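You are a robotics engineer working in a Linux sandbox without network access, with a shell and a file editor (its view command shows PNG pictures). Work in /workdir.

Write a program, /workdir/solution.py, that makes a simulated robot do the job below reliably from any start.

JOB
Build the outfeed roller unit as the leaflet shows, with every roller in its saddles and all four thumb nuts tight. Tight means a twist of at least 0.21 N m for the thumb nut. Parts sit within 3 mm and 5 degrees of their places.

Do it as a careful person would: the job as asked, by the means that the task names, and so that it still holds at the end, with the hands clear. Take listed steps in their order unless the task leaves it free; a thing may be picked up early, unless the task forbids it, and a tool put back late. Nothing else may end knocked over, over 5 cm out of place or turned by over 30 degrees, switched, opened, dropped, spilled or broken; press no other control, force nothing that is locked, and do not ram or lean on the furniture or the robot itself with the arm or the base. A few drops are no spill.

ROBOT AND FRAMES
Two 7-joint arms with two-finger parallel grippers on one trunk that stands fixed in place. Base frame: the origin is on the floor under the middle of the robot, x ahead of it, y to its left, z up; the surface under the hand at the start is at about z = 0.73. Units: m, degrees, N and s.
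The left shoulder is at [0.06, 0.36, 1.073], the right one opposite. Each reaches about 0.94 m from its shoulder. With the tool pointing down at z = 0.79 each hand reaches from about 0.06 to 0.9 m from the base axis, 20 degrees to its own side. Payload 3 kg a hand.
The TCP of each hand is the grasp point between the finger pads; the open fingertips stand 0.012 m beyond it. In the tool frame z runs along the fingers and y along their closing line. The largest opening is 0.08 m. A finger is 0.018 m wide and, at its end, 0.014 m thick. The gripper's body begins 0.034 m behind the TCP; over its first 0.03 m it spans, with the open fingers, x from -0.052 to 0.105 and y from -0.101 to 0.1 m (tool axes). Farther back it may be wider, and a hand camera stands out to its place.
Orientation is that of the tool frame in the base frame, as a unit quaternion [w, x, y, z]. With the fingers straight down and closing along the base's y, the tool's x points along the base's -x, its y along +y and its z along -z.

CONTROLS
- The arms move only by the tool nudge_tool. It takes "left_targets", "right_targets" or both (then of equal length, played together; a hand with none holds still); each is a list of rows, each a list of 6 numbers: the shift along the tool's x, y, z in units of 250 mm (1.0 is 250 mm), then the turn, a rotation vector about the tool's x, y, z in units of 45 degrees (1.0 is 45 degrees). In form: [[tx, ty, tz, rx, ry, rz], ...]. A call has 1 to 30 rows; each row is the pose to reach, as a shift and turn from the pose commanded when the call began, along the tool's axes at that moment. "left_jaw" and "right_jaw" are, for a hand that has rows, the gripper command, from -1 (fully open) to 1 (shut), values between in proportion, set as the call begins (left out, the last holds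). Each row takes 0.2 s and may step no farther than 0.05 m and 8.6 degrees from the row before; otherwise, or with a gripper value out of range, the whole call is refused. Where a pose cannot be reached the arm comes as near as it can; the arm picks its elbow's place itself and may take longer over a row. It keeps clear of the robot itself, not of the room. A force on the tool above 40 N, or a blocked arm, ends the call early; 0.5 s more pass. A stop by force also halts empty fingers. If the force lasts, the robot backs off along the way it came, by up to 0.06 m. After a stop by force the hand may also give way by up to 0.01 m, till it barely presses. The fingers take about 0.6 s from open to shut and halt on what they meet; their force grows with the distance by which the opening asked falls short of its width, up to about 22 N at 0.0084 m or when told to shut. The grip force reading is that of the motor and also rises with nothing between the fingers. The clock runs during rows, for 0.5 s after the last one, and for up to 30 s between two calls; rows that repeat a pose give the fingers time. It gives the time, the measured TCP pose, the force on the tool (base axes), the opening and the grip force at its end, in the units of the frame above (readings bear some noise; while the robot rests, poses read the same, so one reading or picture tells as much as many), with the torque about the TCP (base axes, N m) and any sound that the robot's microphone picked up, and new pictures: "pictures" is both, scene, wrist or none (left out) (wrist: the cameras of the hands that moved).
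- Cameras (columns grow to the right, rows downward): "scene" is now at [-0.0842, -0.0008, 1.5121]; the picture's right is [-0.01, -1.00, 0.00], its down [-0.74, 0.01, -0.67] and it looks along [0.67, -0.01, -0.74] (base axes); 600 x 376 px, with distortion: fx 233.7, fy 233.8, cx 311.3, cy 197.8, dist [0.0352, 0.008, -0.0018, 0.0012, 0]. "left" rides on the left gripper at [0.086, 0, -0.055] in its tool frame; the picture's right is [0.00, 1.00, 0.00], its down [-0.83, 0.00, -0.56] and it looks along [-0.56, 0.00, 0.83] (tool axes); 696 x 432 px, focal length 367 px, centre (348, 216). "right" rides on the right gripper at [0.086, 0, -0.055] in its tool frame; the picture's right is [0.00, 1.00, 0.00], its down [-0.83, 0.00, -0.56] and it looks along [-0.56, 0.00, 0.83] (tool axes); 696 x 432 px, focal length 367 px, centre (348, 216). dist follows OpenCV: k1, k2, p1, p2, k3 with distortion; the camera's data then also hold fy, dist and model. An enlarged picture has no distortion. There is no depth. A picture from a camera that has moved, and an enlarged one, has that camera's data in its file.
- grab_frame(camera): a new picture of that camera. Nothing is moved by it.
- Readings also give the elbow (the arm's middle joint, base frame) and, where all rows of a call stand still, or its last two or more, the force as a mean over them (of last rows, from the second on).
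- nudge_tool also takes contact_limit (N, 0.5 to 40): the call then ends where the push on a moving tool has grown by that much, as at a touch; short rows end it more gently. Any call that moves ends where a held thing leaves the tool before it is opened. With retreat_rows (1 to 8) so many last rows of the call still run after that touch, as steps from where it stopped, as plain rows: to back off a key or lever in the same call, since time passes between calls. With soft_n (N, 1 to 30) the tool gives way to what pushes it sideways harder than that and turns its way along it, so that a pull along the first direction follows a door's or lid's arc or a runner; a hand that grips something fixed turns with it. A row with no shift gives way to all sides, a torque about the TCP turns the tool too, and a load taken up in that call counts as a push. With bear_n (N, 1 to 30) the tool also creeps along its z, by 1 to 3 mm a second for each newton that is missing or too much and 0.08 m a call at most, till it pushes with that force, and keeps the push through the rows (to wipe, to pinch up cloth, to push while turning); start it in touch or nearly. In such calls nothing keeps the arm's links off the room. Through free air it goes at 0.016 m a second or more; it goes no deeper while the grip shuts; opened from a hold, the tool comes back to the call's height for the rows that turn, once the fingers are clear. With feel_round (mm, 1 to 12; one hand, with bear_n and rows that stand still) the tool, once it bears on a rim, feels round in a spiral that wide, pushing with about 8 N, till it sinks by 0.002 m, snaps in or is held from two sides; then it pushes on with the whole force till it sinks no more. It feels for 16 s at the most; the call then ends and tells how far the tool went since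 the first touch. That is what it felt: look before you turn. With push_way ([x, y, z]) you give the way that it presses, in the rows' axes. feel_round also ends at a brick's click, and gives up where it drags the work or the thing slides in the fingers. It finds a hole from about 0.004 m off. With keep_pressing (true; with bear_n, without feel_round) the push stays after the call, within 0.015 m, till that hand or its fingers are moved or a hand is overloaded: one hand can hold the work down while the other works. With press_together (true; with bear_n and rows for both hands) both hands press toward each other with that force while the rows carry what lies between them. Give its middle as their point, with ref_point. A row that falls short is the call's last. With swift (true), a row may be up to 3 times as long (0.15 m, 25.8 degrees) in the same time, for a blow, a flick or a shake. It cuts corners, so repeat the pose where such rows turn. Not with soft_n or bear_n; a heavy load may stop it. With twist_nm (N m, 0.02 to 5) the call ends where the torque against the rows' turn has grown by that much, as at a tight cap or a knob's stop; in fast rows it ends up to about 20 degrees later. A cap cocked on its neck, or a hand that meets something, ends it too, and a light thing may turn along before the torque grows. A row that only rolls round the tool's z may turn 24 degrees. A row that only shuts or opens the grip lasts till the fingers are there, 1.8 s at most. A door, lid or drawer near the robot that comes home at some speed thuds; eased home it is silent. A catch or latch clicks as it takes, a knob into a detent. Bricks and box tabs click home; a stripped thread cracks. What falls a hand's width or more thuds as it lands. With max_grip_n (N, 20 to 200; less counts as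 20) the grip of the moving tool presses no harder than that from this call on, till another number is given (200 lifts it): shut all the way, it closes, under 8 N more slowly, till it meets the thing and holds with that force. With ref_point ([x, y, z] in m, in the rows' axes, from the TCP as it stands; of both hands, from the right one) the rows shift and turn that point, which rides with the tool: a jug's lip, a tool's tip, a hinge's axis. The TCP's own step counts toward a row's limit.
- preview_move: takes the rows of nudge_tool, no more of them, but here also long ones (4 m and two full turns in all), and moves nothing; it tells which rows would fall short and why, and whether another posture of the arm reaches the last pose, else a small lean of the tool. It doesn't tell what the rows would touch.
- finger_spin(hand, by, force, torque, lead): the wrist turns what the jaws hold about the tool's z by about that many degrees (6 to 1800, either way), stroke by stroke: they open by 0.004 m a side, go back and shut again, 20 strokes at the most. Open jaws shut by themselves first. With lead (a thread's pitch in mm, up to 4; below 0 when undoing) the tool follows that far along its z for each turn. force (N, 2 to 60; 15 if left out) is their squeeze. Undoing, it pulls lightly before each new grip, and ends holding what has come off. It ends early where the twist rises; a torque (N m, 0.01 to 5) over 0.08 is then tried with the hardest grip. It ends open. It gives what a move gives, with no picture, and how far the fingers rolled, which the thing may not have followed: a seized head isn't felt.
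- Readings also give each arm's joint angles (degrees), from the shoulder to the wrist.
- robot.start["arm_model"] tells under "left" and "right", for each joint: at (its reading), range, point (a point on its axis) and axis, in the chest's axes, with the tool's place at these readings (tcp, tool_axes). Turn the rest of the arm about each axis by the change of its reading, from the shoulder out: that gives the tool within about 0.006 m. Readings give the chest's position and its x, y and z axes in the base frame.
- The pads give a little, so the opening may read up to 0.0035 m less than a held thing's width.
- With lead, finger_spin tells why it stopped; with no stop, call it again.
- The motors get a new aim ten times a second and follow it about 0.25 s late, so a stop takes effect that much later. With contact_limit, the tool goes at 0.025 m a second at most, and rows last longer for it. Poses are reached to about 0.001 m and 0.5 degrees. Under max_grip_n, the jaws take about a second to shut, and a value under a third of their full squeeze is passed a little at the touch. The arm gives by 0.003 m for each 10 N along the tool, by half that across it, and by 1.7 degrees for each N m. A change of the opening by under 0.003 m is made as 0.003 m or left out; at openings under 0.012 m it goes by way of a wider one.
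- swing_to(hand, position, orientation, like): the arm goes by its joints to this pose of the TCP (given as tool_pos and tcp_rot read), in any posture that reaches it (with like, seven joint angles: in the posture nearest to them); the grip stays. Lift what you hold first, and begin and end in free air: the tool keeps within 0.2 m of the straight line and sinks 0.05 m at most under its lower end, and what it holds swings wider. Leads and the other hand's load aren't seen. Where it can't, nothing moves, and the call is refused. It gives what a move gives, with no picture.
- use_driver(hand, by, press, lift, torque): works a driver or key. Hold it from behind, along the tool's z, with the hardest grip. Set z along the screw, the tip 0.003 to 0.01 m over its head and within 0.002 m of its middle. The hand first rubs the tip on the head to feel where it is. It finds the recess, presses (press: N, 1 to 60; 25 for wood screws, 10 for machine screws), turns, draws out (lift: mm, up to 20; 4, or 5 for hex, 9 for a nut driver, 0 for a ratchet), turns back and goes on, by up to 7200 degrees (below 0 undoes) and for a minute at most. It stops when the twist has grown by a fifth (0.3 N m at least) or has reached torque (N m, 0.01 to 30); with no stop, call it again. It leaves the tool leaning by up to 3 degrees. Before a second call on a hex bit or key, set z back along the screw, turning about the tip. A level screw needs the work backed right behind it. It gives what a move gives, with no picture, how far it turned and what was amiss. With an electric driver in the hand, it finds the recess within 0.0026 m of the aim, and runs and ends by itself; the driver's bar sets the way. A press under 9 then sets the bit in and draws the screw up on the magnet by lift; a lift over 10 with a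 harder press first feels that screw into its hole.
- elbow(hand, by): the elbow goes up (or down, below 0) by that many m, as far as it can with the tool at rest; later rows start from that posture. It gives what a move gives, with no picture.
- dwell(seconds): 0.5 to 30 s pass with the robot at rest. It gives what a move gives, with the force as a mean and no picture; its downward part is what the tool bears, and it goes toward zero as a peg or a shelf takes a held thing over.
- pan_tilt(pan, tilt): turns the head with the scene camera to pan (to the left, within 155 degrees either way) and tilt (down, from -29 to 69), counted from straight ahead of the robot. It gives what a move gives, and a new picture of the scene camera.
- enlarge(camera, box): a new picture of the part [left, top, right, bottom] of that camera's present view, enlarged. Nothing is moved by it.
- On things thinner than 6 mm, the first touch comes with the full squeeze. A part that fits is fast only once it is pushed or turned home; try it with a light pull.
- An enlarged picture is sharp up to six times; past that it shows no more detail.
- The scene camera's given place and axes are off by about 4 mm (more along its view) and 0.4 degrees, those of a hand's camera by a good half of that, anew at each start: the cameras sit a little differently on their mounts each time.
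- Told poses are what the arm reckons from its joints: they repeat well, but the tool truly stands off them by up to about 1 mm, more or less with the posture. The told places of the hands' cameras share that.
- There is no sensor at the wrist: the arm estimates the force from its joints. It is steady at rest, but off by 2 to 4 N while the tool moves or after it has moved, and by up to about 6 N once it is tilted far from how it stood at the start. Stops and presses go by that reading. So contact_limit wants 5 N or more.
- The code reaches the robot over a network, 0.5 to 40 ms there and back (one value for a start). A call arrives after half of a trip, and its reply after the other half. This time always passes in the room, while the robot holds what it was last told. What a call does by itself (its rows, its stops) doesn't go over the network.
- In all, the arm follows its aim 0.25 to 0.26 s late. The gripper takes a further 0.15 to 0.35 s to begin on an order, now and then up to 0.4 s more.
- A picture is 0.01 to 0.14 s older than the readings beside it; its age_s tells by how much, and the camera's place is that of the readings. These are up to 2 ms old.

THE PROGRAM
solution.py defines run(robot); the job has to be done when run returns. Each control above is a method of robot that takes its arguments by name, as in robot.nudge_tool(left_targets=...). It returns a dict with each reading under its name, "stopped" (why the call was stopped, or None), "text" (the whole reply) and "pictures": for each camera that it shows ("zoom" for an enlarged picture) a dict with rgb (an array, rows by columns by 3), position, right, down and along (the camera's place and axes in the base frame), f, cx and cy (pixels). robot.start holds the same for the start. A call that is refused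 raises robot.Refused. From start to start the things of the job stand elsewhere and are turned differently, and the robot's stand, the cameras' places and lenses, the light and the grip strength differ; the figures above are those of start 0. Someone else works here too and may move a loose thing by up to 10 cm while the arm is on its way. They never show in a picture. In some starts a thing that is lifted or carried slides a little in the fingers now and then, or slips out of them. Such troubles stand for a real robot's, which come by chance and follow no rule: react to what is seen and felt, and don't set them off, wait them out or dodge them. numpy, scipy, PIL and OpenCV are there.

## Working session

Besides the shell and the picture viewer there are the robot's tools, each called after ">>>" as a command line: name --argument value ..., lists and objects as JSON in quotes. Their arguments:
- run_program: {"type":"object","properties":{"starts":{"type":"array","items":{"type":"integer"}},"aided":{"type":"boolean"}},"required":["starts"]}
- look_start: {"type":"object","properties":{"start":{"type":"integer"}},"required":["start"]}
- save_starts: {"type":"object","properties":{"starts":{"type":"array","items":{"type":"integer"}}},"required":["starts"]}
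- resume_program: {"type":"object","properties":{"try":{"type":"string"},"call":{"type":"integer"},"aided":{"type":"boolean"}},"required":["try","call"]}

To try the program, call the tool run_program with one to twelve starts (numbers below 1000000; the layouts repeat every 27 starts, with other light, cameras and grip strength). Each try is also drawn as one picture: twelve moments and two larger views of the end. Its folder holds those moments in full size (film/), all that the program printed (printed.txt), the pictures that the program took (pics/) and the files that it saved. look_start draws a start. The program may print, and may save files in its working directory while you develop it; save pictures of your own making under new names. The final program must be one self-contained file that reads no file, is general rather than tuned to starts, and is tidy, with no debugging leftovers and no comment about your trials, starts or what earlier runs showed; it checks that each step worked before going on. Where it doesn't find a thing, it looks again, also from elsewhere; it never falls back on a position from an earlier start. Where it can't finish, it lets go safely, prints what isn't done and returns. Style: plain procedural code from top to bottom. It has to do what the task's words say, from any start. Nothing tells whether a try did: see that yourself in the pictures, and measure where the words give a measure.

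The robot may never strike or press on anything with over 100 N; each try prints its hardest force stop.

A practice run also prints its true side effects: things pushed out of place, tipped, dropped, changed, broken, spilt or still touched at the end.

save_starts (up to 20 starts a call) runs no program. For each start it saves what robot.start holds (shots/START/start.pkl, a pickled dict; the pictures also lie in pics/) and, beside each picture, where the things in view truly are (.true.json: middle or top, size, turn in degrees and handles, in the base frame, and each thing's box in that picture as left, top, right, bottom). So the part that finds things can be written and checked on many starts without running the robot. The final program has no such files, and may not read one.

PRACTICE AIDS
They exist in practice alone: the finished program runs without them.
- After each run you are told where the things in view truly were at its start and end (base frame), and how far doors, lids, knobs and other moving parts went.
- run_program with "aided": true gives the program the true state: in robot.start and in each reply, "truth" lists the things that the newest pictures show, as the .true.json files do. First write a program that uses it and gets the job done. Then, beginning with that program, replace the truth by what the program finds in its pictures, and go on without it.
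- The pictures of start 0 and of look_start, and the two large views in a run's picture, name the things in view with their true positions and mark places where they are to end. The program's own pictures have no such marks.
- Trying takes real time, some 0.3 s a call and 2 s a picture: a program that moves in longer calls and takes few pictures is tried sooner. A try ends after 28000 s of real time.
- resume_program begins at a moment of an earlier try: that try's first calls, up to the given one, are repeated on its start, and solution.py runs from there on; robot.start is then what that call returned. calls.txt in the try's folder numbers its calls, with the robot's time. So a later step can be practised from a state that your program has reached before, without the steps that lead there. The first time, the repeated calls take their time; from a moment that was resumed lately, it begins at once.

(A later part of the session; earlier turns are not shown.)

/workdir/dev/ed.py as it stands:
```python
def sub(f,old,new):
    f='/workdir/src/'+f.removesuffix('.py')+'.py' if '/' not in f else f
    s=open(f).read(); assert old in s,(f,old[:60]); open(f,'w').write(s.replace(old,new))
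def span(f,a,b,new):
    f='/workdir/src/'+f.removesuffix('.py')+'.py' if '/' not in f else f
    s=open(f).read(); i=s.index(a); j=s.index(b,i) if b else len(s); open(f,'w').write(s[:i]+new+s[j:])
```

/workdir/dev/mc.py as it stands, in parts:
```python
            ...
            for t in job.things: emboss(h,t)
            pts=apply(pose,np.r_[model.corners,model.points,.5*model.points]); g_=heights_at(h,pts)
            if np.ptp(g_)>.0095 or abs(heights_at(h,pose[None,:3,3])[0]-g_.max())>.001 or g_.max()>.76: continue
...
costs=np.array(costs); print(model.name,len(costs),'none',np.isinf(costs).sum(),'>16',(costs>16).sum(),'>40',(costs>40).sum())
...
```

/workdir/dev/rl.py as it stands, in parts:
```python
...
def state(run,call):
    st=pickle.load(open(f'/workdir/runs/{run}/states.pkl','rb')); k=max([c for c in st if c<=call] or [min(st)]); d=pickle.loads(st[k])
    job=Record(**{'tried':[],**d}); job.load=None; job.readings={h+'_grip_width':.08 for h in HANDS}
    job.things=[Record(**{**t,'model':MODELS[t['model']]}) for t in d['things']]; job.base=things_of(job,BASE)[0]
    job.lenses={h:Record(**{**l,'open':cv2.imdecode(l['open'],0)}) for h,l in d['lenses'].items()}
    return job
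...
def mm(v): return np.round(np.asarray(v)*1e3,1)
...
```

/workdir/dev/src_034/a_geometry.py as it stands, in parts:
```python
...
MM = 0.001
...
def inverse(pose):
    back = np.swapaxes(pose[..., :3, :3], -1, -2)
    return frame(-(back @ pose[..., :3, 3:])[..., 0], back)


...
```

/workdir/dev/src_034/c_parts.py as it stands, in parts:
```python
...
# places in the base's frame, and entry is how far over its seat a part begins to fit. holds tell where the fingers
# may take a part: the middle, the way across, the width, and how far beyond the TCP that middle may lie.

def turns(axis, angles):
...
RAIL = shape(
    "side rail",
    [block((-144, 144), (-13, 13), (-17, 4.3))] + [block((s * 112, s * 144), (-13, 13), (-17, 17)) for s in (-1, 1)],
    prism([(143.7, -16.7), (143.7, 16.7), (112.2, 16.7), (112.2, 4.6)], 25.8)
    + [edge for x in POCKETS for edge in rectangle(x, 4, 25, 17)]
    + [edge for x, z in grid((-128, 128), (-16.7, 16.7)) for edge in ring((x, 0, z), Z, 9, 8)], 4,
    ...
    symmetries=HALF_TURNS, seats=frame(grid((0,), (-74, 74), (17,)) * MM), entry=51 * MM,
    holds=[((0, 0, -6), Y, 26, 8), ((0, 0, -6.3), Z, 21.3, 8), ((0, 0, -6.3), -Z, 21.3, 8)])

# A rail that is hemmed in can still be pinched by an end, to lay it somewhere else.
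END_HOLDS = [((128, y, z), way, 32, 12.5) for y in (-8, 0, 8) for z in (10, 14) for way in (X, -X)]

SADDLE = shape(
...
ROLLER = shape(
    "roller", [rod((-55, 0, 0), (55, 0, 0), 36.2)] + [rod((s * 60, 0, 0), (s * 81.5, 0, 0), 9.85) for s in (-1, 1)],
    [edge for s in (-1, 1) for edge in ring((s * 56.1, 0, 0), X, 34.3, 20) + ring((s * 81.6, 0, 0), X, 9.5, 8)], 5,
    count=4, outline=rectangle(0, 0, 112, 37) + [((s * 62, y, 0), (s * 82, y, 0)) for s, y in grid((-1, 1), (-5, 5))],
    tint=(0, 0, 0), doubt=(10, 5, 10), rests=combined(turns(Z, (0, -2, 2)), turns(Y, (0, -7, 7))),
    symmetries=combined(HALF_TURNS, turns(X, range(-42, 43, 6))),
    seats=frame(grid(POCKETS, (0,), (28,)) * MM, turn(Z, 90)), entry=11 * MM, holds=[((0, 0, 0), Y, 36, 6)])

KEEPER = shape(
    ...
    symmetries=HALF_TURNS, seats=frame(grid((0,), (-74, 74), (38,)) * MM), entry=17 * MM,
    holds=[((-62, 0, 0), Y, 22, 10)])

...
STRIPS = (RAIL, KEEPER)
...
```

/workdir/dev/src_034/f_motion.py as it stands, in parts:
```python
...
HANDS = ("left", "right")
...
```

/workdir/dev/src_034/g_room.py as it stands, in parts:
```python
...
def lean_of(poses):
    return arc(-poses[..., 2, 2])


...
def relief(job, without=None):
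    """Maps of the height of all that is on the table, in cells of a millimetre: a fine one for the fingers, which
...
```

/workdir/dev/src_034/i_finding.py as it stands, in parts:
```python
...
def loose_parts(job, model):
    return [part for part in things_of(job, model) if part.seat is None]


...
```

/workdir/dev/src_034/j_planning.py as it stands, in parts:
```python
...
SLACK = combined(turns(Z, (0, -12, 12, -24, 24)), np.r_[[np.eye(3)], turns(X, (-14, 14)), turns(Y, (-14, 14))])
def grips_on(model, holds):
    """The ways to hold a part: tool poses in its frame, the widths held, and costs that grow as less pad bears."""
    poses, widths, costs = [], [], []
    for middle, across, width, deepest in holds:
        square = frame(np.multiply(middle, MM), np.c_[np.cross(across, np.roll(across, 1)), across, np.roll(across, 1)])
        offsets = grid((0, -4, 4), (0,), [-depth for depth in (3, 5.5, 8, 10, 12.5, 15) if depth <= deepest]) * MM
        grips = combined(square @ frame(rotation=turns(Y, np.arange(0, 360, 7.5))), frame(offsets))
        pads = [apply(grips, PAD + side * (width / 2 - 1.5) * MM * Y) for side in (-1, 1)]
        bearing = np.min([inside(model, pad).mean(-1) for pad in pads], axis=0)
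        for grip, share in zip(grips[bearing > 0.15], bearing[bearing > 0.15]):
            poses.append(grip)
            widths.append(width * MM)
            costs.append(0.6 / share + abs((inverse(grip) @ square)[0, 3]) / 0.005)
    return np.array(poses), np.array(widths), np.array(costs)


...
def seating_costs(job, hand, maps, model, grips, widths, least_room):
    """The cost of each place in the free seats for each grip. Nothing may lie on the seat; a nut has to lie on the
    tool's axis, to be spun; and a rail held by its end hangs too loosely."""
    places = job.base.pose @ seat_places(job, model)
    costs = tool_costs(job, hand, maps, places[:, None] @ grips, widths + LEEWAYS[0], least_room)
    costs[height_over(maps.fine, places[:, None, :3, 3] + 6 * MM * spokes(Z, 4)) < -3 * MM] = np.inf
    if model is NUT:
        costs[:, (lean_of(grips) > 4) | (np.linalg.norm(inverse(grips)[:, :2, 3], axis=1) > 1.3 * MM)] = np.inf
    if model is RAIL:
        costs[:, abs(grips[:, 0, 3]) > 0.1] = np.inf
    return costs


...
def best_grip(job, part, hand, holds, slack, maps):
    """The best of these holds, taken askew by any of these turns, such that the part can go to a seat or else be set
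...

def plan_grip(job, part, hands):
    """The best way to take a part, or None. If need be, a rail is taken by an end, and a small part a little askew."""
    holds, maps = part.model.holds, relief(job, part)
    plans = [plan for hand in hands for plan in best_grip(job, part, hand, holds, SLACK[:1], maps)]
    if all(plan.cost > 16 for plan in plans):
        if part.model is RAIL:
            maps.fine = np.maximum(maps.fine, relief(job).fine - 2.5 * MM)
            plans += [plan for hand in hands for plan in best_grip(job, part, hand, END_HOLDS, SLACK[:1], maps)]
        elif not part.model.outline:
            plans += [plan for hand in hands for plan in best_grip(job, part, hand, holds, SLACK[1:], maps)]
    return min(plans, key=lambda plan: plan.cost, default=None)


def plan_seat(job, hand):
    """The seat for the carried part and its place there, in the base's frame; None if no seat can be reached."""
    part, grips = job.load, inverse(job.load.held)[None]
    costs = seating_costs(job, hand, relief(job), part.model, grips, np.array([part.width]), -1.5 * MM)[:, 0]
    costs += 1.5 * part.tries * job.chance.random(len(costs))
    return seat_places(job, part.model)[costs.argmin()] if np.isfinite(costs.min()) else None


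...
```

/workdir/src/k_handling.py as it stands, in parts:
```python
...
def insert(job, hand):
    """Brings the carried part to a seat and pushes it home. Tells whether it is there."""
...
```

```bash
cd /workdir; cat dev/trace.py; cat dev/mk.py; ls dev; cat dev/h_twist.py | head -40
```

```text
import pickle, time, traceback
np.set_printoptions(precision=1, suppress=True, linewidth=200)
S = Record(calls=0, pics=3, job=None, truth=[], states={}, t0=time.time())
MODELS = {m.name: m for m in (*PARTS, BASE, MAT, RACK, STICKS, LEAFLET)}
def support(*a): return judged(*a).support
def say(*a): print('[%d c%d p%d]' % (S.job.readings['t'] if S.job else 0, S.calls, S.pics), *a, flush=True)
class Proxy:
    def __init__(s, r): s.r = r; s.start = r.start; s.Refused = r.Refused
    def __getattr__(s, n):
        f = getattr(s.r, n)
        def call(**k):
            try: r = f(**k)
            except s.Refused as e:
                say('   REFUSED', n, str(e)[:60], np.round(k.get('position', 0), 2), np.round(k.get('like', 0)), S.job.readings[k.get('hand', 'left') + '_joint angles']); raise
            S.calls += 1; S.pics += len(r.get('pictures') or {})
            if r.get('pictures') and r.get('truth'): S.truth = r['truth']
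            if k.get('feel_round'): say('   felt', mm([v for q, v in r.items() if 'first touch' in q]), (r['stopped'] or '')[28:70])
            elif r.get('stopped'): say('   STOP', n, r['stopped'][:150])
            if 'sound' in r['text'].lower() or 'thud' in r['text']: say('   SOUND', [l for l in r['text'].splitlines() if 'sound' in l.lower() or 'thud' in l])
            if n == 'finger_spin': say('   spin', r.get('fingers rolled'), r.get('strokes'))
            return r
        return call
def wrap(name, after=None, before=None):
    f = globals()[name]
    def w(*a, **k):
        c = before(*a, **k) if before else None
        r = f(*a, **k)
        if after: after(r, c, *a, **k)
        return r
    globals()[name] = w
def mm(v): return np.round(np.asarray(v) * 1e3, 1)
def rv(R): return np.round(Rotation.from_matrix(R).as_rotvec(degrees=True), 1)
def terr(part):
    T = [t for t in S.truth if part.model.name.split()[-1] in t['name']]
    if not T: return ''
    e = min((part.pose[:3, 3] - t['centre'] for t in T), key=np.linalg.norm)
    return 'terr %s' % mm(e) if np.linalg.norm(e) < .03 else 'terr -'
def pack(job):
    d = {k: v for k, v in vars(job).items() if k not in ('robot', 'things', 'base', 'shots', 'lenses', 'readings', 'load')}
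    d['things'] = [{**vars(t), 'model': t.model.name} for t in job.things]
    d['lenses'] = {h: {**vars(l), 'levels': None, 'open': cv2.imencode('.png', l.open)[1]} for h, l in job.lenses.items()}
    return pickle.dumps(d)
def unpack(robot, blob):
    d = pickle.loads(blob)
    job = Record(**d); job.robot = robot; job.readings = dict(robot.start); job.load = None; job.shots = {h: [] for h in HANDS}
    job.things = [Record(**{**t, 'model': MODELS[t['model']]}) for t in d['things']]; job.base = things_of(job, BASE)[0]
    job.lenses = {h: Record(**{**l, 'open': cv2.imdecode(l['open'], 0)}) for h, l in d['lenses'].items()}
    return job
def b_fit(job, part):
    S.states[S.calls] = pack(job)
    say('==', part.model.name, 'try', part.tries, 'at', mm(part.pose[:3, 3]).astype(int), 'up', part.pose[2, :3].round(1), 'real %.0f' % (time.time() - S.t0))
wrap('fit_part', before=b_fit)
wrap('park', before=lambda job, h: setattr(S, 'job', job))
wrap('plan_grip', lambda p, c, job, part, hands: (p is None or len(hands) == 1) and say(' grip', None if p is None else '%s c%.1f w%.0f+%.0f lean %.0f held %s' % (p.hand, p.cost, p.width * 1e3, (p.opening - p.width) * 1e3, lean_of(p.pose), mm(p.held[:3, 3]))))
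wrap('find_again', lambda r, c, job, v, part, *a: say(' found', r, 'seat', part.seat, 'sup %.2f' % support(v, part.model, part.pose, others_than(job, part)), 'moved', mm((part.pose - c)[:3, 3]), terr(part)), lambda job, v, part, *a: part.pose)
wrap('look_closely', lambda r, c, job, *a: r or say(' take False (look)'))
wrap('plan_seat', lambda r, c, job, h: r is None and say('  noseat', mm(job.load.held[:3, 3]), rv(job.load.held[:3, :3])))
wrap('measure_load', lambda r, c, job, h, v: say('  load', r, 'w%.1f' % (opening(job, h) * 1e3), 'sup %.2f' % support([in_tool_frame(v)], job.load.model, job.load.held, (), .3 * MM), 'd', mm((job.load.held - c)[:3, 3]), rv(job.load.held[:3, :3] @ c[:3, :3].T)), lambda job, h, v: job.load.held)
wrap('measure_unit', lambda r, c, job, v: say('  unit', r, mm((job.base.pose - c)[:3, 3]), np.round(Rotation.from_matrix(job.base.pose[:3, :3] @ c[:3, :3].T).as_rotvec(degrees=True), 2).tolist()), lambda job, v: job.base.pose)
def a_move(r, c, job, h, *g, **k):
    p = tool_pose(job, h); e = mm((p - g[-1])[:3, 3])
    if not r or (k.get('contact_limit') and 0 < e[2] + 1 < 99) or abs(e).max() > 2.5 or angle_of(p[:3, :3].T @ g[-1][:3, :3]) > 1: say('   move', h, r, 'err', e, rv(p[:3, :3] @ g[-1][:3, :3].T), 'goal', mm(g[-1][:3, 3]).astype(int), 'lean %.0f' % lean_of(g[-1]), job.readings[h + '_joint angles'])
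wrap('move', a_move)
for n in ('insert', 'take', 'set_down', 'tighten', 'search', 'search_near'): wrap(n, lambda r, c, job, *a, n=n: say(' ' + n, r))
wrap('survey', lambda r, c, job, *a: say('survey', r, [(m.name[:3], [int(100 * t.support) for t in things_of(job, m)]) for m in MODELS.values()]))
wrap('add_part', lambda r, c, job, f, l: c < len(job.things) and S.states and say(' added', f.model.name, mm(f.pose[:3, 3]).astype(int), '%.2f' % f.support, terr(f)), lambda job, f, l: len(job.things))
S.log = []
def tag(v, c, job, h): v.n = S.pics
wrap('snap', tag)
def pv(v): return {**vars(v), 'levels': None, 'open': cv2.imencode('.png', v.open)[1]}
def pt(ts): return [{**vars(t), 'model': t.model.name} for t in ts]
wrap('measure_unit', before=lambda job, vs: S.log.append(('unit', [pv(v) for v in vs], pt(job.things), S.truth, job.load and job.load.model.name, job.hand)))
wrap('measure_load', before=lambda job, h, v: S.log.append(('load', [pv(v)], pt(job.things), S.truth, pt([job.load])[0], h)))
wrap('find_again', before=lambda job, vs, part, *a: S.log.append(('again', [pv(v) for v in vs], pt(job.things), S.truth, job.things.index(part), job.hand)))
RESUME = None
STOP_AT = None
plain_fit_all = fit_all
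def fit_all(job, model): return model.name != STOP_AT and plain_fit_all(job, model)
plain_run = run
def run(robot):
    robot = Proxy(robot)
    if RESUME:
        import base64
        S.calls = RESUME[0]; S.job = unpack(robot, base64.b64decode(RESUME[1]))
        globals().update(new_job=lambda r: S.job, overview=lambda job: None, calibrate=lambda *a: None)
        real = survey
        def first(job, *a):
            globals()['survey'] = real
            return True
        globals()['survey'] = first
    try: plain_run(robot)
    except Exception: print(traceback.format_exc())
    pickle.dump(S.states, open('states.pkl', 'wb')); pickle.dump(S.log, open('log.pkl', 'wb'))
    say('END real %.0f' % (time.time() - S.t0))
    print(' ' * 3000)
for n in ('go_round', 'sway'): wrap(n, lambda r, c, job, h, *a, n=n: say('  ', n, mm((tool_pose(job, h) - c)[:3, 3]), job.readings[h + '_contact_force']), lambda job, h, *a, **k: tool_pose(job, h))
wrap('caught_ends', lambda r, c, job, h, seat: say('   ends', mm(r[0][:, 2] - seat[2, 3] - job.load.model.entry)))
wrap('push_home', lambda r, c, job, h, seat, d: say('   pushed', np.round(misfit(job.load.model, tool_pose(job, h) @ job.load.held, seat), 1)))
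def loud(name):
    f = globals()[name]
    def w(*a, **k):
        try: return f(*a, **k)
        except Exception: print(traceback.format_exc()); raise
    globals()[name] = w
loud('build')
wrap('spin', lambda r, c, job, h: say('   joints', c, job.readings[h + '_joint angles']), lambda job, h: job.readings[h + '_joint angles'])
def b_fast(job, h): S.widths = []
wrap('move', lambda r, c, job, h, *a, **k: getattr(S, 'widths', []).append((round(opening(job, h) * 1e3, 1), job.readings[h + '_moment'][2])))
wrap('stands_fast', lambda r, c, job, h: say('   fast', r, [w for w, m in S.widths], [m for w, m in S.widths], job.readings[h + '_joint angles'][6]), b_fast)
import sys,glob,pickle,base64
src=''.join(open(f).read() for f in sorted(glob.glob('/workdir/src/*.py')))
if sys.argv[1:]!=['final']:
    tr=open('/workdir/dev/trace.py').read()
    if len(sys.argv)>2:
        st=pickle.load(open(f'/workdir/runs/{sys.argv[1]}/states.pkl','rb')); c=int(sys.argv[2])
        tr=tr.replace('RESUME = None','RESUME = (%d, %r)'%(c,base64.b64encode(st[c]).decode()))
    import os
    if os.environ.get('STOP'): tr=tr.replace('STOP_AT = None','STOP_AT = %r'%os.environ['STOP'])
    src+=tr
compile(src,'s','exec'); open('/workdir/solution.py','w').write(src)
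again.py
brief.py
bundle.py
cams.pkl
d10.py
ed.py
exp1.py
exp2.py
exp3.py
exp4.py
exp5.py
exp6.py
flip.py
h_keeper.py
h_spin.py
h_twist.py
hk.sh
job0.pkl
job1.pkl
job10.pkl
job12.pkl
job13.pkl
job2.pkl
job3.pkl
job5.pkl
job6.pkl
job7.pkl
job8.pkl
job9.pkl
lib0.py
lib1.py
load.py
log.sh
mc.py
meas1.py
meas2.py
meas3.py
meas4.py
meas5.py
meas6.py
meas7.py
mk.py
mont.py
rdiff.py
regress.py
respot.py
rl.py
seg.sh
sol_017.py
src_012
src_015
src_017
src_024
src_025
src_028
src_029
src_030
src_034
t1.py
t_mat.py
t_plan.py
t_seeds.py
t_seeds2.py
t_shows.py
t_survey.py
t_vis.py
tile.py
trace.py
tw.py
unit.py
vis.py
why.py

real_fit_all = fit_all
def fit_all(job, model):
    return model in (SADDLE, ROLLER) or real_fit_all(job, model)
real_tighten = tighten
def tighten(job, nut):
    if reach_for(job, nut): stands_fast(job, job.hand); check(job, job.hand, nut)
    real_tighten(job, nut)
    if reach_for(job, nut): stands_fast(job, job.hand); check(job, job.hand, nut)
```

```bash
cd /workdir; cat dev/ed.py; cat > /tmp/e.py <<'E'
import sys; sys.path.insert(0,'/workdir/dev')
from ed import *
sub('src/c_parts.py','''# may take a part: the middle, the way across, the width, and how far beyond the TCP that middle may lie.
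''','''# may take a part: the middle, the way across, the width, and how far beyond the TCP that middle may lie. spare holds
# are for a long part that is hemmed in.
''')
sub('src/c_parts.py','''    holds=[((0, 0, -6), Y, 26, 8), ((0, 0, -6.3), Z, 21.3, 8), ((0, 0, -6.3), -Z, 21.3, 8)])

# A rail that is hemmed in can still be pinched by an end, to lay it somewhere else.
END_HOLDS = [((128, y, z), way, 32, 12.5) for y in (-8, 0, 8) for z in (10, 14) for way in (X, -X)]
''','''    holds=[((0, 0, -6), Y, 26, 8), ((0, 0, -6.3), Z, 21.3, 8), ((0, 0, -6.3), -Z, 21.3, 8)],
    spare=[((128, y, z), way, 32, 12.5) for y in (-8, 0, 8) for z in (10, 14) for way in (X, -X)])
''')
sub('src/c_parts.py','''entry=11 * MM, holds=[((0, 0, 0), Y, 36, 6)])''','''entry=11 * MM,
    holds=[((0, 0, 0), Y, 36, 6)], spare=[((x, 0, 0), Y, 36, 10) for x in range(-42, 43, 14)])''')
sub('src/c_parts.py','''    holds=[((-62, 0, 0), Y, 22, 10)])''','''    holds=[((-62, 0, 0), Y, 22, 10)], spare=[((x, 0, 0), Y, 22, 10) for x in range(-90, 91, 30)])''')
sub('src/j_planning.py','''    """The ways to hold a part: tool poses in its frame, the widths held, and costs that grow as less pad bears."""''',
'''    """The ways to hold a part: tool poses in its frame, the widths held, and costs that grow as less pad bears and
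    as the hold lies further from the middle than the others."""''')
sub('src/j_planning.py','''    poses, widths, costs = [], [], []
    for middle''','''    poses, widths, costs, nearest = [], [], [], min(abs(hold[0][0]) for hold in holds)
    for middle''')
sub('src/j_planning.py','''abs((inverse(grip) @ square)[0, 3]) / 0.005)''','''abs((inverse(grip) @ square)[0, 3]) / 0.005 + (abs(middle[0]) - nearest) / 12)''')
sub('src/j_planning.py','''and a rail held by its end hangs too loosely."""''','''and a strip has to be taken by its own hold."""''')
sub('src/j_planning.py','''    if model is RAIL:
        costs[:, abs(grips[:, 0, 3]) > 0.1] = np.inf''','''    if model in STRIPS:
        costs[:, abs(grips[:, 0, 3] - model.holds[0][0][0] * MM) > 0.04] = np.inf''')
span('src/j_planning.py','def plan_grip','def plan_seat','''def plan_grip(job, part, hands):
    """The best way to take a part, or None. If need be, a long part is taken by a spare hold, and a small one askew."""
    model, maps = part.model, relief(job, part)
    plans = [plan for hand in hands for plan in best_grip(job, part, hand, model.holds, SLACK[:1], maps)]
    if all(plan.cost > 16 for plan in plans):
        if model is RAIL:
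            maps.fine = np.maximum(maps.fine, relief(job).fine - 2.5 * MM)
        holds, slack = (model.spare, SLACK[:1]) if model.outline else (model.holds, SLACK[1:])
        plans += [plan for hand in hands for plan in best_grip(job, part, hand, holds, slack, maps)]
    return min(plans, key=lambda plan: plan.cost, default=None)


''')
E
python3 /tmp/e.py; grep -n -A14 'def plan_grip' src/j_planning.py; grep -nE '^.{121,}$' src/*.py
sed -i 's/pts=apply(pose,np.r_\[model.corners,model.points,.5\*model.points\])/pts=apply(pose,np.r_[model.corners,model.points,.5*model.points,np.concatenate([model.corners*(s,1,1) for s in np.linspace(0,1,12)]) if model in STRIPS else np.concatenate([model.solids[0].corners*(s,1,1) for s in np.linspace(0,1,12)])])/' dev/mc.py
cat > /tmp/t2.py <<'E'
import sys; sys.path.insert(0,'/workdir/dev')
from rl import *
import time
for run,call in (('034_start14',624),('034_start14',705),('034_start24',552),('034_start24',632)):
    job=state(run,call); part=loose_parts(job,ROLLER)[0]; t=time.time()
    p=plan_grip(job,part,HANDS); print(run,p and (p.hand,round(p.cost,1),mm(p.held[:3,3]),lean_of(p.pose).round(),mm(p.opening-p.width)),round(time.time()-t,1))
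E
./py /tmp/t2.py; cat py; head -12 dev/d10.py
```

```text
def sub(f,old,new):
    f='/workdir/src/'+f.removesuffix('.py')+'.py' if '/' not in f else f
    s=open(f).read(); assert old in s,(f,old[:60]); open(f,'w').write(s.replace(old,new))
def span(f,a,b,new):
    f='/workdir/src/'+f.removesuffix('.py')+'.py' if '/' not in f else f
    s=open(f).read(); i=s.index(a); j=s.index(b,i) if b else len(s); open(f,'w').write(s[:i]+new+s[j:])
105:def plan_grip(job, part, hands):
106-    """The best way to take a part, or None. If need be, a long part is taken by a spare hold, and a small one askew."""
107-    model, maps = part.model, relief(job, part)
108-    plans = [plan for hand in hands for plan in best_grip(job, part, hand, model.holds, SLACK[:1], maps)]
109-    if all(plan.cost > 16 for plan in plans):
110-        if model is RAIL:
111-            maps.fine = np.maximum(maps.fine, relief(job).fine - 2.5 * MM)
112-        holds, slack = (model.spare, SLACK[:1]) if model.outline else (model.holds, SLACK[1:])
113-        plans += [plan for hand in hands for plan in best_grip(job, part, hand, holds, slack, maps)]
114-    return min(plans, key=lambda plan: plan.cost, default=None)
115-
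116-
117-def plan_seat(job, hand):
118-    """The seat for the carried part and its place there, in the base's frame; None if no seat can be reached."""
119-    part, grips = job.load, inverse(job.load.held)[None]
034_start14 ('left', np.float64(3.5), array([-18.,  -0.,   3.]), np.float64(1.0), np.float64(25.0)) 2.6
034_start14 ('left', np.float64(3.8), array([-18.,  -0.,   3.]), np.float64(0.0), np.float64(25.0)) 2.3
034_start24 ('left', np.float64(3.7), array([ 0., -0., 10.]), np.float64(17.0), np.float64(25.0)) 2.4
034_start24 ('left', np.float64(3.3), array([ 0., -0., 10.]), np.float64(19.0), np.float64(25.0)) 2.5
#!/bin/bash
PYTHONPATH=/workdir/dev:$PYTHONPATH exec python3 "$@"
import sys; sys.path.insert(0,'/workdir/dev')
from vis import *
import glob,os
g={}
for f in sorted(glob.glob(os.environ.get('SRC','/workdir/src')+'/*.py')): exec(compile(open(f).read(),f,'exec'),g)
g.setdefault('support',lambda *a:g['judged'](*a).support)
globals().update(g)
STARTS=[0,1,2,3,5,6,7,8,9,10,12,13]
def raw(s):
    d=pickle.load(open(f'/workdir/runs/010_start{s}/data.pkl','rb'))
    for h,p,t in d['shots']:
        im=cv2.imdecode(p['rgb'],1); H,W=432,696
```

```bash
cd /workdir; sed -i 's/"""The best way to take a part, or None. If need be, a long part is taken by a spare hold, and a small one askew."""/"""The best way to take a part, or None. If need be, a long part is taken by a spare hold, a small one askew."""/' src/j_planning.py; grep -nE '^.{121,}$' src/*.py; python3 dev/mk.py
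```

```text
(no output)
```

>>> run_program --starts '[122,132,123,118]'

```text
start 122: the program ran to its end; ended at 1765 s after 866 calls; force stops 0; side effects: none; picture: runs/035_start122/film.png
truly, at the start (base frame, m): side rail middle [0.481, -0.04, 0.756], turned -90.0 degrees; keeper strip middle [0.61, -0.352, 0.753], turned 0.0 degrees; side rail middle [0.755, -0.04, 0.756], turned -90.0 degrees; keeper strip middle [0.61, -0.407, 0.753], turned 0.0 degrees; nylon saddle middle [0.646, -0.454, 0.741], turned -172.0 degrees; nylon saddle middle [0.612, -0.274, 0.75], turned 12.0 degrees; nylon saddle middle [0.411, 0.028, 0.738], turned -136.0 degrees; nylon saddle middle [0.78, -0.361, 0.75], turned 108.0 degrees; nylon saddle middle [0.574, -0.456, 0.745], turned 117.0 degrees; nylon saddle middle [0.441, -0.171, 0.75], turned 176.0 degrees; nylon saddle middle [0.609, -0.234, 0.75], turned 124.0 degrees; nylon saddle middle [0.44, -0.113, 0.75], turned -98.0 degrees; steel roller middle [0.485, 0.241, 0.759], turned 0.0 degrees; steel roller middle [0.555, 0.241, 0.759], turned 0.0 degrees; steel roller middle [0.625, 0.241, 0.759], turned 0.0 degrees; steel roller middle [0.739, 0.308, 0.757], turned 167.0 degrees
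truly, at the end (base frame, m): side rail middle [0.542, -0.041, 0.774], turned -90.0 degrees; keeper strip middle [0.542, -0.042, 0.795], turned 90.0 degrees; side rail middle [0.691, -0.043, 0.774], turned -90.0 degrees; keeper strip middle [0.69, -0.043, 0.795], turned 90.0 degrees; nylon saddle middle [0.691, -0.074, 0.78], turned -91.0 degrees; nylon saddle middle [0.542, -0.134, 0.78], turned 90.0 degrees; nylon saddle middle [0.692, 0.05, 0.78], turned -91.0 degrees; nylon saddle middle [0.69, -0.136, 0.78], turned -90.0 degrees; nylon saddle middle [0.542, -0.072, 0.78], turned 90.0 degrees; nylon saddle middle [0.543, -0.01, 0.78], turned 90.0 degrees; steel roller middle [0.616, -0.011, 0.785], turned 90.0 degrees; steel roller middle [0.617, 0.051, 0.785], turned 89.0 degrees; steel roller middle [0.617, -0.136, 0.785], turned -91.0 degrees; steel roller middle [0.616, -0.073, 0.785], turned -91.0 degrees; thumb nut middle [0.69, -0.17, 0.807], turned 132.0 degrees; thumb nut middle [0.543, 0.086, 0.807], turned 50.0 degrees

start 132: the program ran to its end; ended at 2103 s after 903 calls; force stops 0; side effects: none; picture: runs/035_start132/film.png
truly, at the start (base frame, m): side rail middle [0.481, 0.01, 0.756], turned -90.0 degrees; keeper strip middle [0.61, -0.302, 0.753], turned 0.0 degrees; side rail middle [0.755, 0.01, 0.756], turned -90.0 degrees; keeper strip middle [0.61, -0.357, 0.753], turned 0.0 degrees; nylon saddle middle [0.413, 0.118, 0.741], turned 122.0 degrees; nylon saddle middle [0.634, -0.262, 0.75], turned 127.0 degrees; nylon saddle middle [0.416, 0.07, 0.741], turned 4.0 degrees; nylon saddle middle [0.442, -0.359, 0.75], turned 71.0 degrees; nylon saddle middle [0.492, -0.177, 0.75], turned -134.0 degrees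; nylon saddle middle [0.411, -0.187, 0.741], turned -95.0 degrees; nylon saddle middle [0.413, -0.287, 0.741], turned -95.0 degrees; nylon saddle middle [0.586, -0.23, 0.75], turned -125.0 degrees; steel roller middle [0.485, 0.291, 0.759], turned 0.0 degrees; steel roller middle [0.555, 0.291, 0.759], turned 0.0 degrees; steel roller middle [0.625, 0.291, 0.759], turned 0.0 degrees; steel roller middle [0.733, 0.385, 0.757], turned 54.0 degrees
truly, at the end (base frame, m): side rail middle [0.688, 0.008, 0.774], turned -91.0 degrees; keeper strip middle [0.687, 0.007, 0.795], turned 90.0 degrees; side rail middle [0.539, 0.008, 0.774], turned -90.0 degrees; keeper strip middle [0.539, 0.008, 0.795], turned 90.0 degrees; nylon saddle middle [0.688, -0.024, 0.78], turned -91.0 degrees; nylon saddle middle [0.687, -0.086, 0.78], turned 90.0 degrees; nylon saddle middle [0.689, 0.1, 0.78], turned 89.0 degrees; nylon saddle middle [0.688, 0.038, 0.78], turned 89.0 degrees; nylon saddle middle [0.538, -0.085, 0.78], turned -90.0 degrees; steel roller middle [0.613, -0.024, 0.785], turned 90.0 degrees; steel roller middle [0.612, -0.086, 0.785], turned 90.0 degrees; steel roller middle [0.615, 0.1, 0.785], turned -90.0 degrees; steel roller middle [0.613, 0.038, 0.785], turned 90.0 degrees; thumb nut middle [0.686, -0.121, 0.807], turned -18.0 degrees; thumb nut middle [0.541, 0.136, 0.807], turned -46.0 degrees; thumb nut middle [0.538, -0.12, 0.807], turned 178.0 degrees

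start 123: the program ran to its end; ended at 2213 s after 1091 calls; force stops 1, the hardest at 40 N; side effects: none; picture: runs/035_start123/film.png
truly, at the start (base frame, m): side rail middle [0.581, -0.09, 0.756], turned -90.0 degrees; keeper strip middle [0.71, -0.402, 0.753], turned 0.0 degrees; side rail middle [0.855, -0.09, 0.756], turned -90.0 degrees; keeper strip middle [0.71, -0.457, 0.753], turned 0.0 degrees; nylon saddle middle [0.538, -0.447, 0.75], turned 143.0 degrees; nylon saddle middle [0.67, -0.305, 0.75], turned -2.0 degrees; nylon saddle middle [0.519, -0.087, 0.746], turned -137.0 degrees; nylon saddle middle [0.84, -0.341, 0.75], turned -39.0 degrees; nylon saddle middle [0.781, -0.501, 0.741], turned 7.0 degrees; nylon saddle middle [0.534, -0.14, 0.75], turned 48.0 degrees; nylon saddle middle [0.643, -0.355, 0.75], turned 13.0 degrees; nylon saddle middle [0.79, -0.283, 0.75], turned -15.0 degrees; steel roller middle [0.585, 0.191, 0.759], turned 0.0 degrees; steel roller middle [0.655, 0.191, 0.759], turned 0.0 degrees; steel roller middle [0.725, 0.191, 0.759], turned 0.0 degrees; steel roller middle [0.829, 0.153, 0.757], turned -136.0 degrees
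truly, at the end (base frame, m): side rail middle [0.788, -0.088, 0.774], turned -89.0 degrees; keeper strip middle [0.788, -0.088, 0.795], turned 91.0 degrees; side rail middle [0.64, -0.093, 0.774], turned -88.0 degrees; keeper strip middle [0.641, -0.092, 0.795], turned 92.0 degrees; nylon saddle middle [0.638, 0.001, 0.78], turned -88.0 degrees; nylon saddle middle [0.787, -0.057, 0.78], turned -89.0 degrees; nylon saddle middle [0.641, -0.123, 0.78], turned -88.0 degrees; nylon saddle middle [0.786, 0.005, 0.78], turned 91.0 degrees; nylon saddle middle [0.639, -0.061, 0.78], turned -89.0 degrees; nylon saddle middle [0.643, -0.186, 0.78], turned 92.0 degrees; steel roller middle [0.717, -0.184, 0.785], turned -88.0 degrees; steel roller middle [0.715, -0.121, 0.785], turned 92.0 degrees; steel roller middle [0.713, -0.06, 0.785], turned 91.0 degrees; steel roller middle [0.712, 0.003, 0.785], turned -89.0 degrees; thumb nut middle [0.643, -0.22, 0.807], turned -35.0 degrees; thumb nut middle [0.791, -0.217, 0.807], turned -5.0 degrees

start 118: the program ran to its end; ended at 1796 s after 963 calls; force stops 0; side effects: none; picture: runs/035_start118/film.png
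truly, at the start (base frame, m): side rail middle [0.581, -0.04, 0.756], turned -90.0 degrees; keeper strip middle [0.71, -0.352, 0.753], turned 0.0 degrees; side rail middle [0.855, -0.04, 0.756], turned -90.0 degrees; keeper strip middle [0.71, -0.407, 0.753], turned 0.0 degrees; nylon saddle middle [0.533, -0.118, 0.75], turned -51.0 degrees; nylon saddle middle [0.581, -0.242, 0.75], turned -95.0 degrees; nylon saddle middle [0.517, -0.069, 0.745], turned 150.0 degrees; nylon saddle middle [0.918, -0.318, 0.738], turned -111.0 degrees; nylon saddle middle [0.741, -0.247, 0.75], turned -111.0 degrees; nylon saddle middle [0.556, -0.304, 0.75], turned 36.0 degrees; nylon saddle middle [0.51, -0.293, 0.741], turned -107.0 degrees; nylon saddle middle [0.544, -0.23, 0.75], turned 115.0 degrees; steel roller middle [0.585, 0.241, 0.759], turned 0.0 degrees; steel roller middle [0.655, 0.241, 0.759], turned 0.0 degrees; steel roller middle [0.725, 0.241, 0.759], turned 0.0 degrees; steel roller middle [0.839, 0.219, 0.757], turned 77.0 degrees
truly, at the end (base frame, m): side rail middle [0.785, -0.042, 0.774], turned -90.0 degrees; keeper strip middle [0.637, -0.044, 0.795], turned 90.0 degrees; side rail middle [0.636, -0.044, 0.774], turned -89.0 degrees; keeper strip middle [0.784, -0.043, 0.795], turned 91.0 degrees; nylon saddle middle [0.635, -0.013, 0.78], turned -89.0 degrees; nylon saddle middle [0.785, -0.073, 0.78], turned -89.0 degrees; nylon saddle middle [0.636, -0.075, 0.78], turned 91.0 degrees; nylon saddle middle [0.784, 0.051, 0.78], turned 91.0 degrees; nylon saddle middle [0.637, -0.137, 0.78], turned 91.0 degrees; nylon saddle middle [0.784, -0.011, 0.78], turned -90.0 degrees; steel roller middle [0.711, -0.136, 0.785], turned -89.0 degrees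; steel roller middle [0.71, 0.05, 0.785], turned 91.0 degrees; steel roller middle [0.71, -0.074, 0.785], turned 91.0 degrees; steel roller middle [0.709, -0.013, 0.785], turned 91.0 degrees; thumb nut middle [0.784, 0.086, 0.807], turned 120.0 degrees; thumb nut middle [0.786, -0.17, 0.807], turned 31.0 degrees
```

```bash
cd /workdir; python3 dev/brief.py 035_start122 035_start132 035_start123 035_start118 | cut -c1-230; grep -n -A22 '== roller try . at \[7[23]' runs/035_start122/printed.txt | cut -c1-170 | tail -24;  grep -n -A22 '== roller try . at \[7[23]' runs/035_start132/printed.txt | cut -c1-170 | tail -24
```

```text
## 035_start122 (15 plain) 
survey True [sid [74 58] sad [74 72 72 65 70 67 71 66] rol [65 55 52 48] kee [70 69] thu [68 71 71 75] bas [71] mat [74] rol [75] sti [87] lea [66]]
c115 rai (754,-39,755) l c9.0 w32+25 l0 noseat noins:p73 down
c136 rai#1 (477,-26,756) r c1.6 w26+25 l0 S0
c218 sad (410,28,736) u-0.0 r c20.3 w24+25 l29 noseat noins:p103 down
c239 sad#1 (606,-58,765) u0.0 r c15.4 w24+25 l23 noseat noins:p108 e(0,0,4) down
c260 sad#2 (606,-83,767) r c2.3 w24+25 l0 S4
c336 sad (779,-360,750) r c5.7 w16+25 l15 e(1,-1,9) felt(0,1,0) load!w15.4:p140 S1
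c389 sad (574,-454,745) u0.9 r c5.0 w16+25 l22 S6
c495 rol (739,308,757) notake:p184
c501 rol#1 (739,307,756) +rol LOST:p186 notake:p186 searched
c782 nut (437,-286,745) r c2.3 w29+25 l0 noseat noins:p259 down
c804 nut#1 (517,235,745) r c2.3 w29+25 l0 sp1050 S3 sp1120 S3 sp11 S3 S3
The roller unit is built and its thumb nuts are tight.
END real 1807
## 035_start132 (17 plain) 
survey True [sid [66 72] sad [69 62 67 68 78 59 58 57] rol [67 58 55 50] kee [63 67] thu [65 70 65 60] bas [73] mat [79] rol [75] sti [88] lea [64]]
c247 sad (634,-262,750) r c4.6 w16+17 l0 e(1,0,8) felt(-4,-2,0) S0
c274 sad (410,-187,743) r c2.3 w24+25 l0 e(1,1,10) felt(0,-1,-9) S4
c327 sad (441,-359,751) r c8.5 w24+25 l0 noseat noins:p138 down
c348 sad#1 (610,-34,767) l c4.3 w16+25 l0 S6
c376 rol (625,290,761) l c1.6 w36+25 l0 STOP[nudge_tool stopped in row 3 (left hand): the held thing left the ] e(0,0,-13) noins:p151 down +rol searched
c771 nut (798,-280,741) u0.7 r c11.6 w29+25 l3 noseat noins:p256 down
c792 nut#1 (518,-224,746) l c2.3 w29+25 l0 STOP[nudge_tool stopped in row 2 (left hand): the held thing left the ] load!w0.0:p261 noins:p261 down +nut searched
The roller unit is built and its thumb nuts are tight.
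END real 2176
## 035_start123 (11 plain) 
survey True [sid [61 58] sad [67 63 68 64 72 71 70 67] rol [58 58 57 53] kee [58 57] thu [70 65 61 56] bas [70] mat [76] rol [79] sti [87] lea [62]]
c88 rai (856,-88,757) r c9.9 w32+25 l15 noseat noins:p64 down
c108 rai#1 (723,-85,774) r c1.6 w26+25 l0 S1
c134 rai (582,-87,756) r c2.3 w26+25 l8 e(0,0,6) go_round sway sway sway sway sway S0
c212 sad (520,-84,743) u0.9 l c3.5 w24+25 l22 S3
c240 sad (791,-280,751) r c8.4 w24+25 l14 load!w25.3:p113 noins:p113 down
c263 sad#1 (710,-72,767) r c2.5 w24+25 l0 S2
c365 sad (540,-445,749) r c4.2 w16+25 l0 e(1,0,9) felt(-3,-4,0) S7
c401 sad (782,-497,740) r c8.5 w16+17 l22 noseat noins:p164 down
c428 sad#1 (710,-86,767) l c6.9 w16+25 l22 load!w15.7:p172 S6
c590 str (711,-454,754) r c2.0 w22+25 l0 sway S1
c671 nut (836,-287,747) r c3.7 w29+25 l0 noseat noins:p242 down
c697 nut#1 (612,179,746) l c2.3 w29+25 l0 noseat noins:p247 down
c720 nut#2 (588,182,746) l c2.3 w29+25 l0 sp1150 S3 sp1020 S3 sp716 S3 sp730 S3 S3
c861 nut (899,-366,742) u0.8 r c17.1 w29+25 l20 noseat noins:p284 STOP[nudge_tool stopped in row 1 (right hand): the force on the tool p] down
c884 nut#1 (586,199,746) l c5.0 w29+25 l0 noseat noins:p291 down
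c915 nut#2 (594,189,746) l c5.0 w29+25 l0 noseat noins:p298 STOP[nudge_tool stopped in row 4 (left hand): the held thing left the ] SOUND ['heard: thud'] e(0,0,14) down +nut searched
c955 nut (643,220,746) u-1.0 l c35.4 w29+25 l45 noseat noins:p306 down
c978 nut#1 (613,182,753) u0.0 r c15.1 w29+25 l30 noseat noins:p311 REF down
c1003 nut#2 (644,177,746) l c5.0 w29+25 l0 noseat noins:p316 down
c1026 nut#3 (597,182,745) l c5.0 w29+25 l0 sp980 S2 sp1000 e(-33,-11,-26) S2 sp202 S2 S2
The roller unit is built and its thumb nuts are tight.
END real 2198
## 035_start118 (13 plain) 
survey True [sid [65 68] sad [69 71 69 66 73 59 59 59] rol [58 57 47] kee [74 73] thu [72 68 72 60] bas [68] mat [80] rol [76] sti [89] lea [71]]
c82 rai (854,-40,757) r c10.0 w32+25 l15 noseat noins:p60 down
c102 rai#1 (722,-36,774) r c1.6 w26+25 l0 S1
c154 sad (533,-117,752) r c2.3 w24+25 l0 e(0,0,9) felt(-5,-4,0) S5
c192 sad (517,-68,746) u0.8 r c5.3 w16+25 l10 e(0,0,9) felt(-2,-2,0) S3
c349 sad (918,-317,738) u0.0 r c33.2 w24+25 l30 noseat noins:p143 REF down
c372 sad#1 (715,-37,764) u-0.0 l c15.3 w24+25 l30 noseat noins:p148 down
c395 sad#2 (704,-3,767) l c5.4 w16+25 l15 e(0,0,9) felt(0,0,-9) load!w15.5:p156 S6
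c448 rol (656,240,761) notake:p168
c454 rol#1 (655,241,760) l c3.5 w36+25 l7 S3
c480 rol (839,218,758) l c1.9 w36+25 l8 S2 +rol searched
c668 nut (794,-221,746) notake:p264
c674 nut#1 (794,-222,745) r c8.7 w29+25 l0 noseat noins:p267 down
c876 nut#2 (710,-380,745) r c9.3 w29+25 l0 noseat noins:p314 down
c896 nut#3 (571,231,745) l c2.6 w29+25 l0 sp1020 e(-8,-2,-7) S2 sp1020 e(-12,-3,-9) S2 sp233 S2 S2
The roller unit is built and its thumb nuts are tight.
END real 1835
266-[632 c507 p186]  search_near None
267:[632 c507 p186] == roller try 0 at [736 278 756] up [0. 0. 1.] real 719
268-[647 c513 p188]  found True seat None sup 0.63 moved [ 0.2 -0.1  1.1] 
269-[647 c513 p188]  grip left c1.6 w36+25 lean 0 held [ 0. -0.  3.]
270-[651 c515 p188]    move left True err [-0.1  0.2  0.3] [ 0.1  0.1 -0. ] goal [736 278 761] lean 0 [5.1, 48.7, 2.0, 93.3, -2.4, 38.2, -93.9]
271-[654 c517 p188]  take True
272-[654 c518 p189]   load True w35.2 sup 0.55 d [-0. -0.  0.] [ 0.  -0.6 -0. ]
273-[661 c522 p190]   load True w35.2 sup 0.61 d [-0.7 -0.   1.5] [-0.   0.4  0. ]
274-[661 c522 p190]   unit True [-0.1 -0.4 -0.3] [0.01, 0.01, -0.09]
275-[664 c524 p191]   load True w35.2 sup 0.69 d [-0. -0. -0.] [ 0. -0. -0.]
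276-[664 c524 p191]   unit True [ 0.1 -0.2  0.1] [-0.0, 0.0, -0.01]
277-[667 c526 p191]    move left True err [ 0.3  0.1 -0.2] [ 0.  -0.1 -0.4] goal [616 -71 789] lean 6 [35.2, 47.6, 2.2, 91.3, 5.3, 37.8, 32.2]
278-[667 c526 p191]    pushed [ 0.3 -0.9  0.4]
279-[667 c527 p192]   load True w35.2 sup 0.73 d [-0.   0.1 -0. ] [-0. -0.  0.]
280-[667 c527 p192]  insert True
281-[672 c533 p194]   unit True [ 0.   0.5 -0.1] [-0.0, -0.0, -0.04]
282-[672 c533 p194]  found True seat 1 sup 0.68 moved [-0.3  0.3  0.9] 
283-[672 c533 p194] == keeper strip try 0 at [ 609 -351  753] up [-0.  0.  1.] real 747
284-[682 c541 p196]  found True seat None sup 0.81 moved [ 0.5  0.2 -0.8] 
285-[682 c541 p196]  grip right c2.0 w22+25 lean 0 held [-62.   -0.    5.5]
286-[686 c543 p196]    move right True err [ 0.4 -0.1 -0.2] [ 0.1  0.  -0.3] goal [ 548 -351  758] lean 0 [-0.5, 27.7, 1.1, 137.0, -1.6, 15.2, 2.2]
287-[688 c545 p196]  take True
288-[688 c546 p197]   load True w21.8 sup 0.66 d [ 0.1  0.  -0.3] [-0.  -0.3 -0.1]
289-[693 c550 p198]   load True w21.8 sup 0.77 d [-0.1 -0.  -0.2] [ 0.  -0.2  0. ]
246:[621 c490 p181] == roller try 0 at [732 384 758] up [0. 0. 1.] real 763
247-[631 c496 p183]  found True seat None sup 0.62 moved [ 0.1 -0.1 -0.6] 
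248-[631 c496 p183]  grip left c3.5 w36+25 lean 18 held [ 0. -0. 10.]
249-[636 c498 p183]    move left True err [-0.1 -0.1  0.2] [-0.   0.  -0.1] goal [734 386 766] lean 18 [-10.5, 53.2, 6.7, 82.0, 9.3, 57.7, -48.1]
250-[639 c500 p183]  take True
251-[639 c501 p184]   load True w35.1 sup 0.57 d [-0.6  0.   1.6] [-0.  -0.1 -0. ]
252-[645 c505 p185]   load True w35.1 sup 0.59 d [-0.  -0.  -0.1] [ 0.  -0.2  0. ]
253-[645 c505 p185]   unit True [ 0.2  0.  -0.2] [-0.0, 0.01, 0.02]
254-[648 c507 p186]   load True w35.1 sup 0.60 d [-0.1  0.1 -0.1] [ 0.  -0.1 -0. ]
255-[648 c507 p186]   unit True [-0.   0.1 -0. ] [-0.0, -0.0, 0.06]
256-[651 c509 p186]    move left True err [-0.3  0.2  0.5] [ 0.2 -0.3 -0.1] goal [615  40 796] lean 6 [25.4, 38.1, 4.0, 107.9, 5.2, 31.5, 23.9]
257-[651 c509 p186]    pushed [ 0.4 -0.2  0.3]
258-[651 c510 p187]   load True w35.1 sup 0.64 d [ 0.   0.1 -0. ] [-0.  0.  0.]
259-[651 c510 p187]  insert True
260-[656 c516 p189]   unit True [ 0.1  0.  -0.1] [-0.0, -0.0, 0.05]
261-[656 c516 p189]  found True seat 2 sup 0.56 moved [ 0.3 -0.4  0.2] 
262-[656 c516 p189] == keeper strip try 0 at [ 609 -302  753] up [-0. -0.  1.] real 793
263-[666 c524 p191]  found True seat None sup 0.78 moved [ 0.3  0.3 -1. ] 
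264-[666 c524 p191]  grip right c2.0 w22+25 lean 0 held [-62.   -0.    5.5]
265-[669 c526 p191]    move right True err [-0.5  0.3  0.6] [ 0.   0.3 -0.2] goal [ 548 -302  758] lean 0 [7.4, 27.9, -0.5, 136.4, 0.8, 16.0, 6.4]
266-[671 c528 p191]  take True
267-[671 c529 p192]   load True w21.6 sup 0.68 d [ 0.  -0.   0.5] [0.  0.5 0. ]
268-[676 c533 p193]   load True w21.6 sup 0.70 d [-0.   0.  -0.1] [ 0.  -0.1 -0. ]
```

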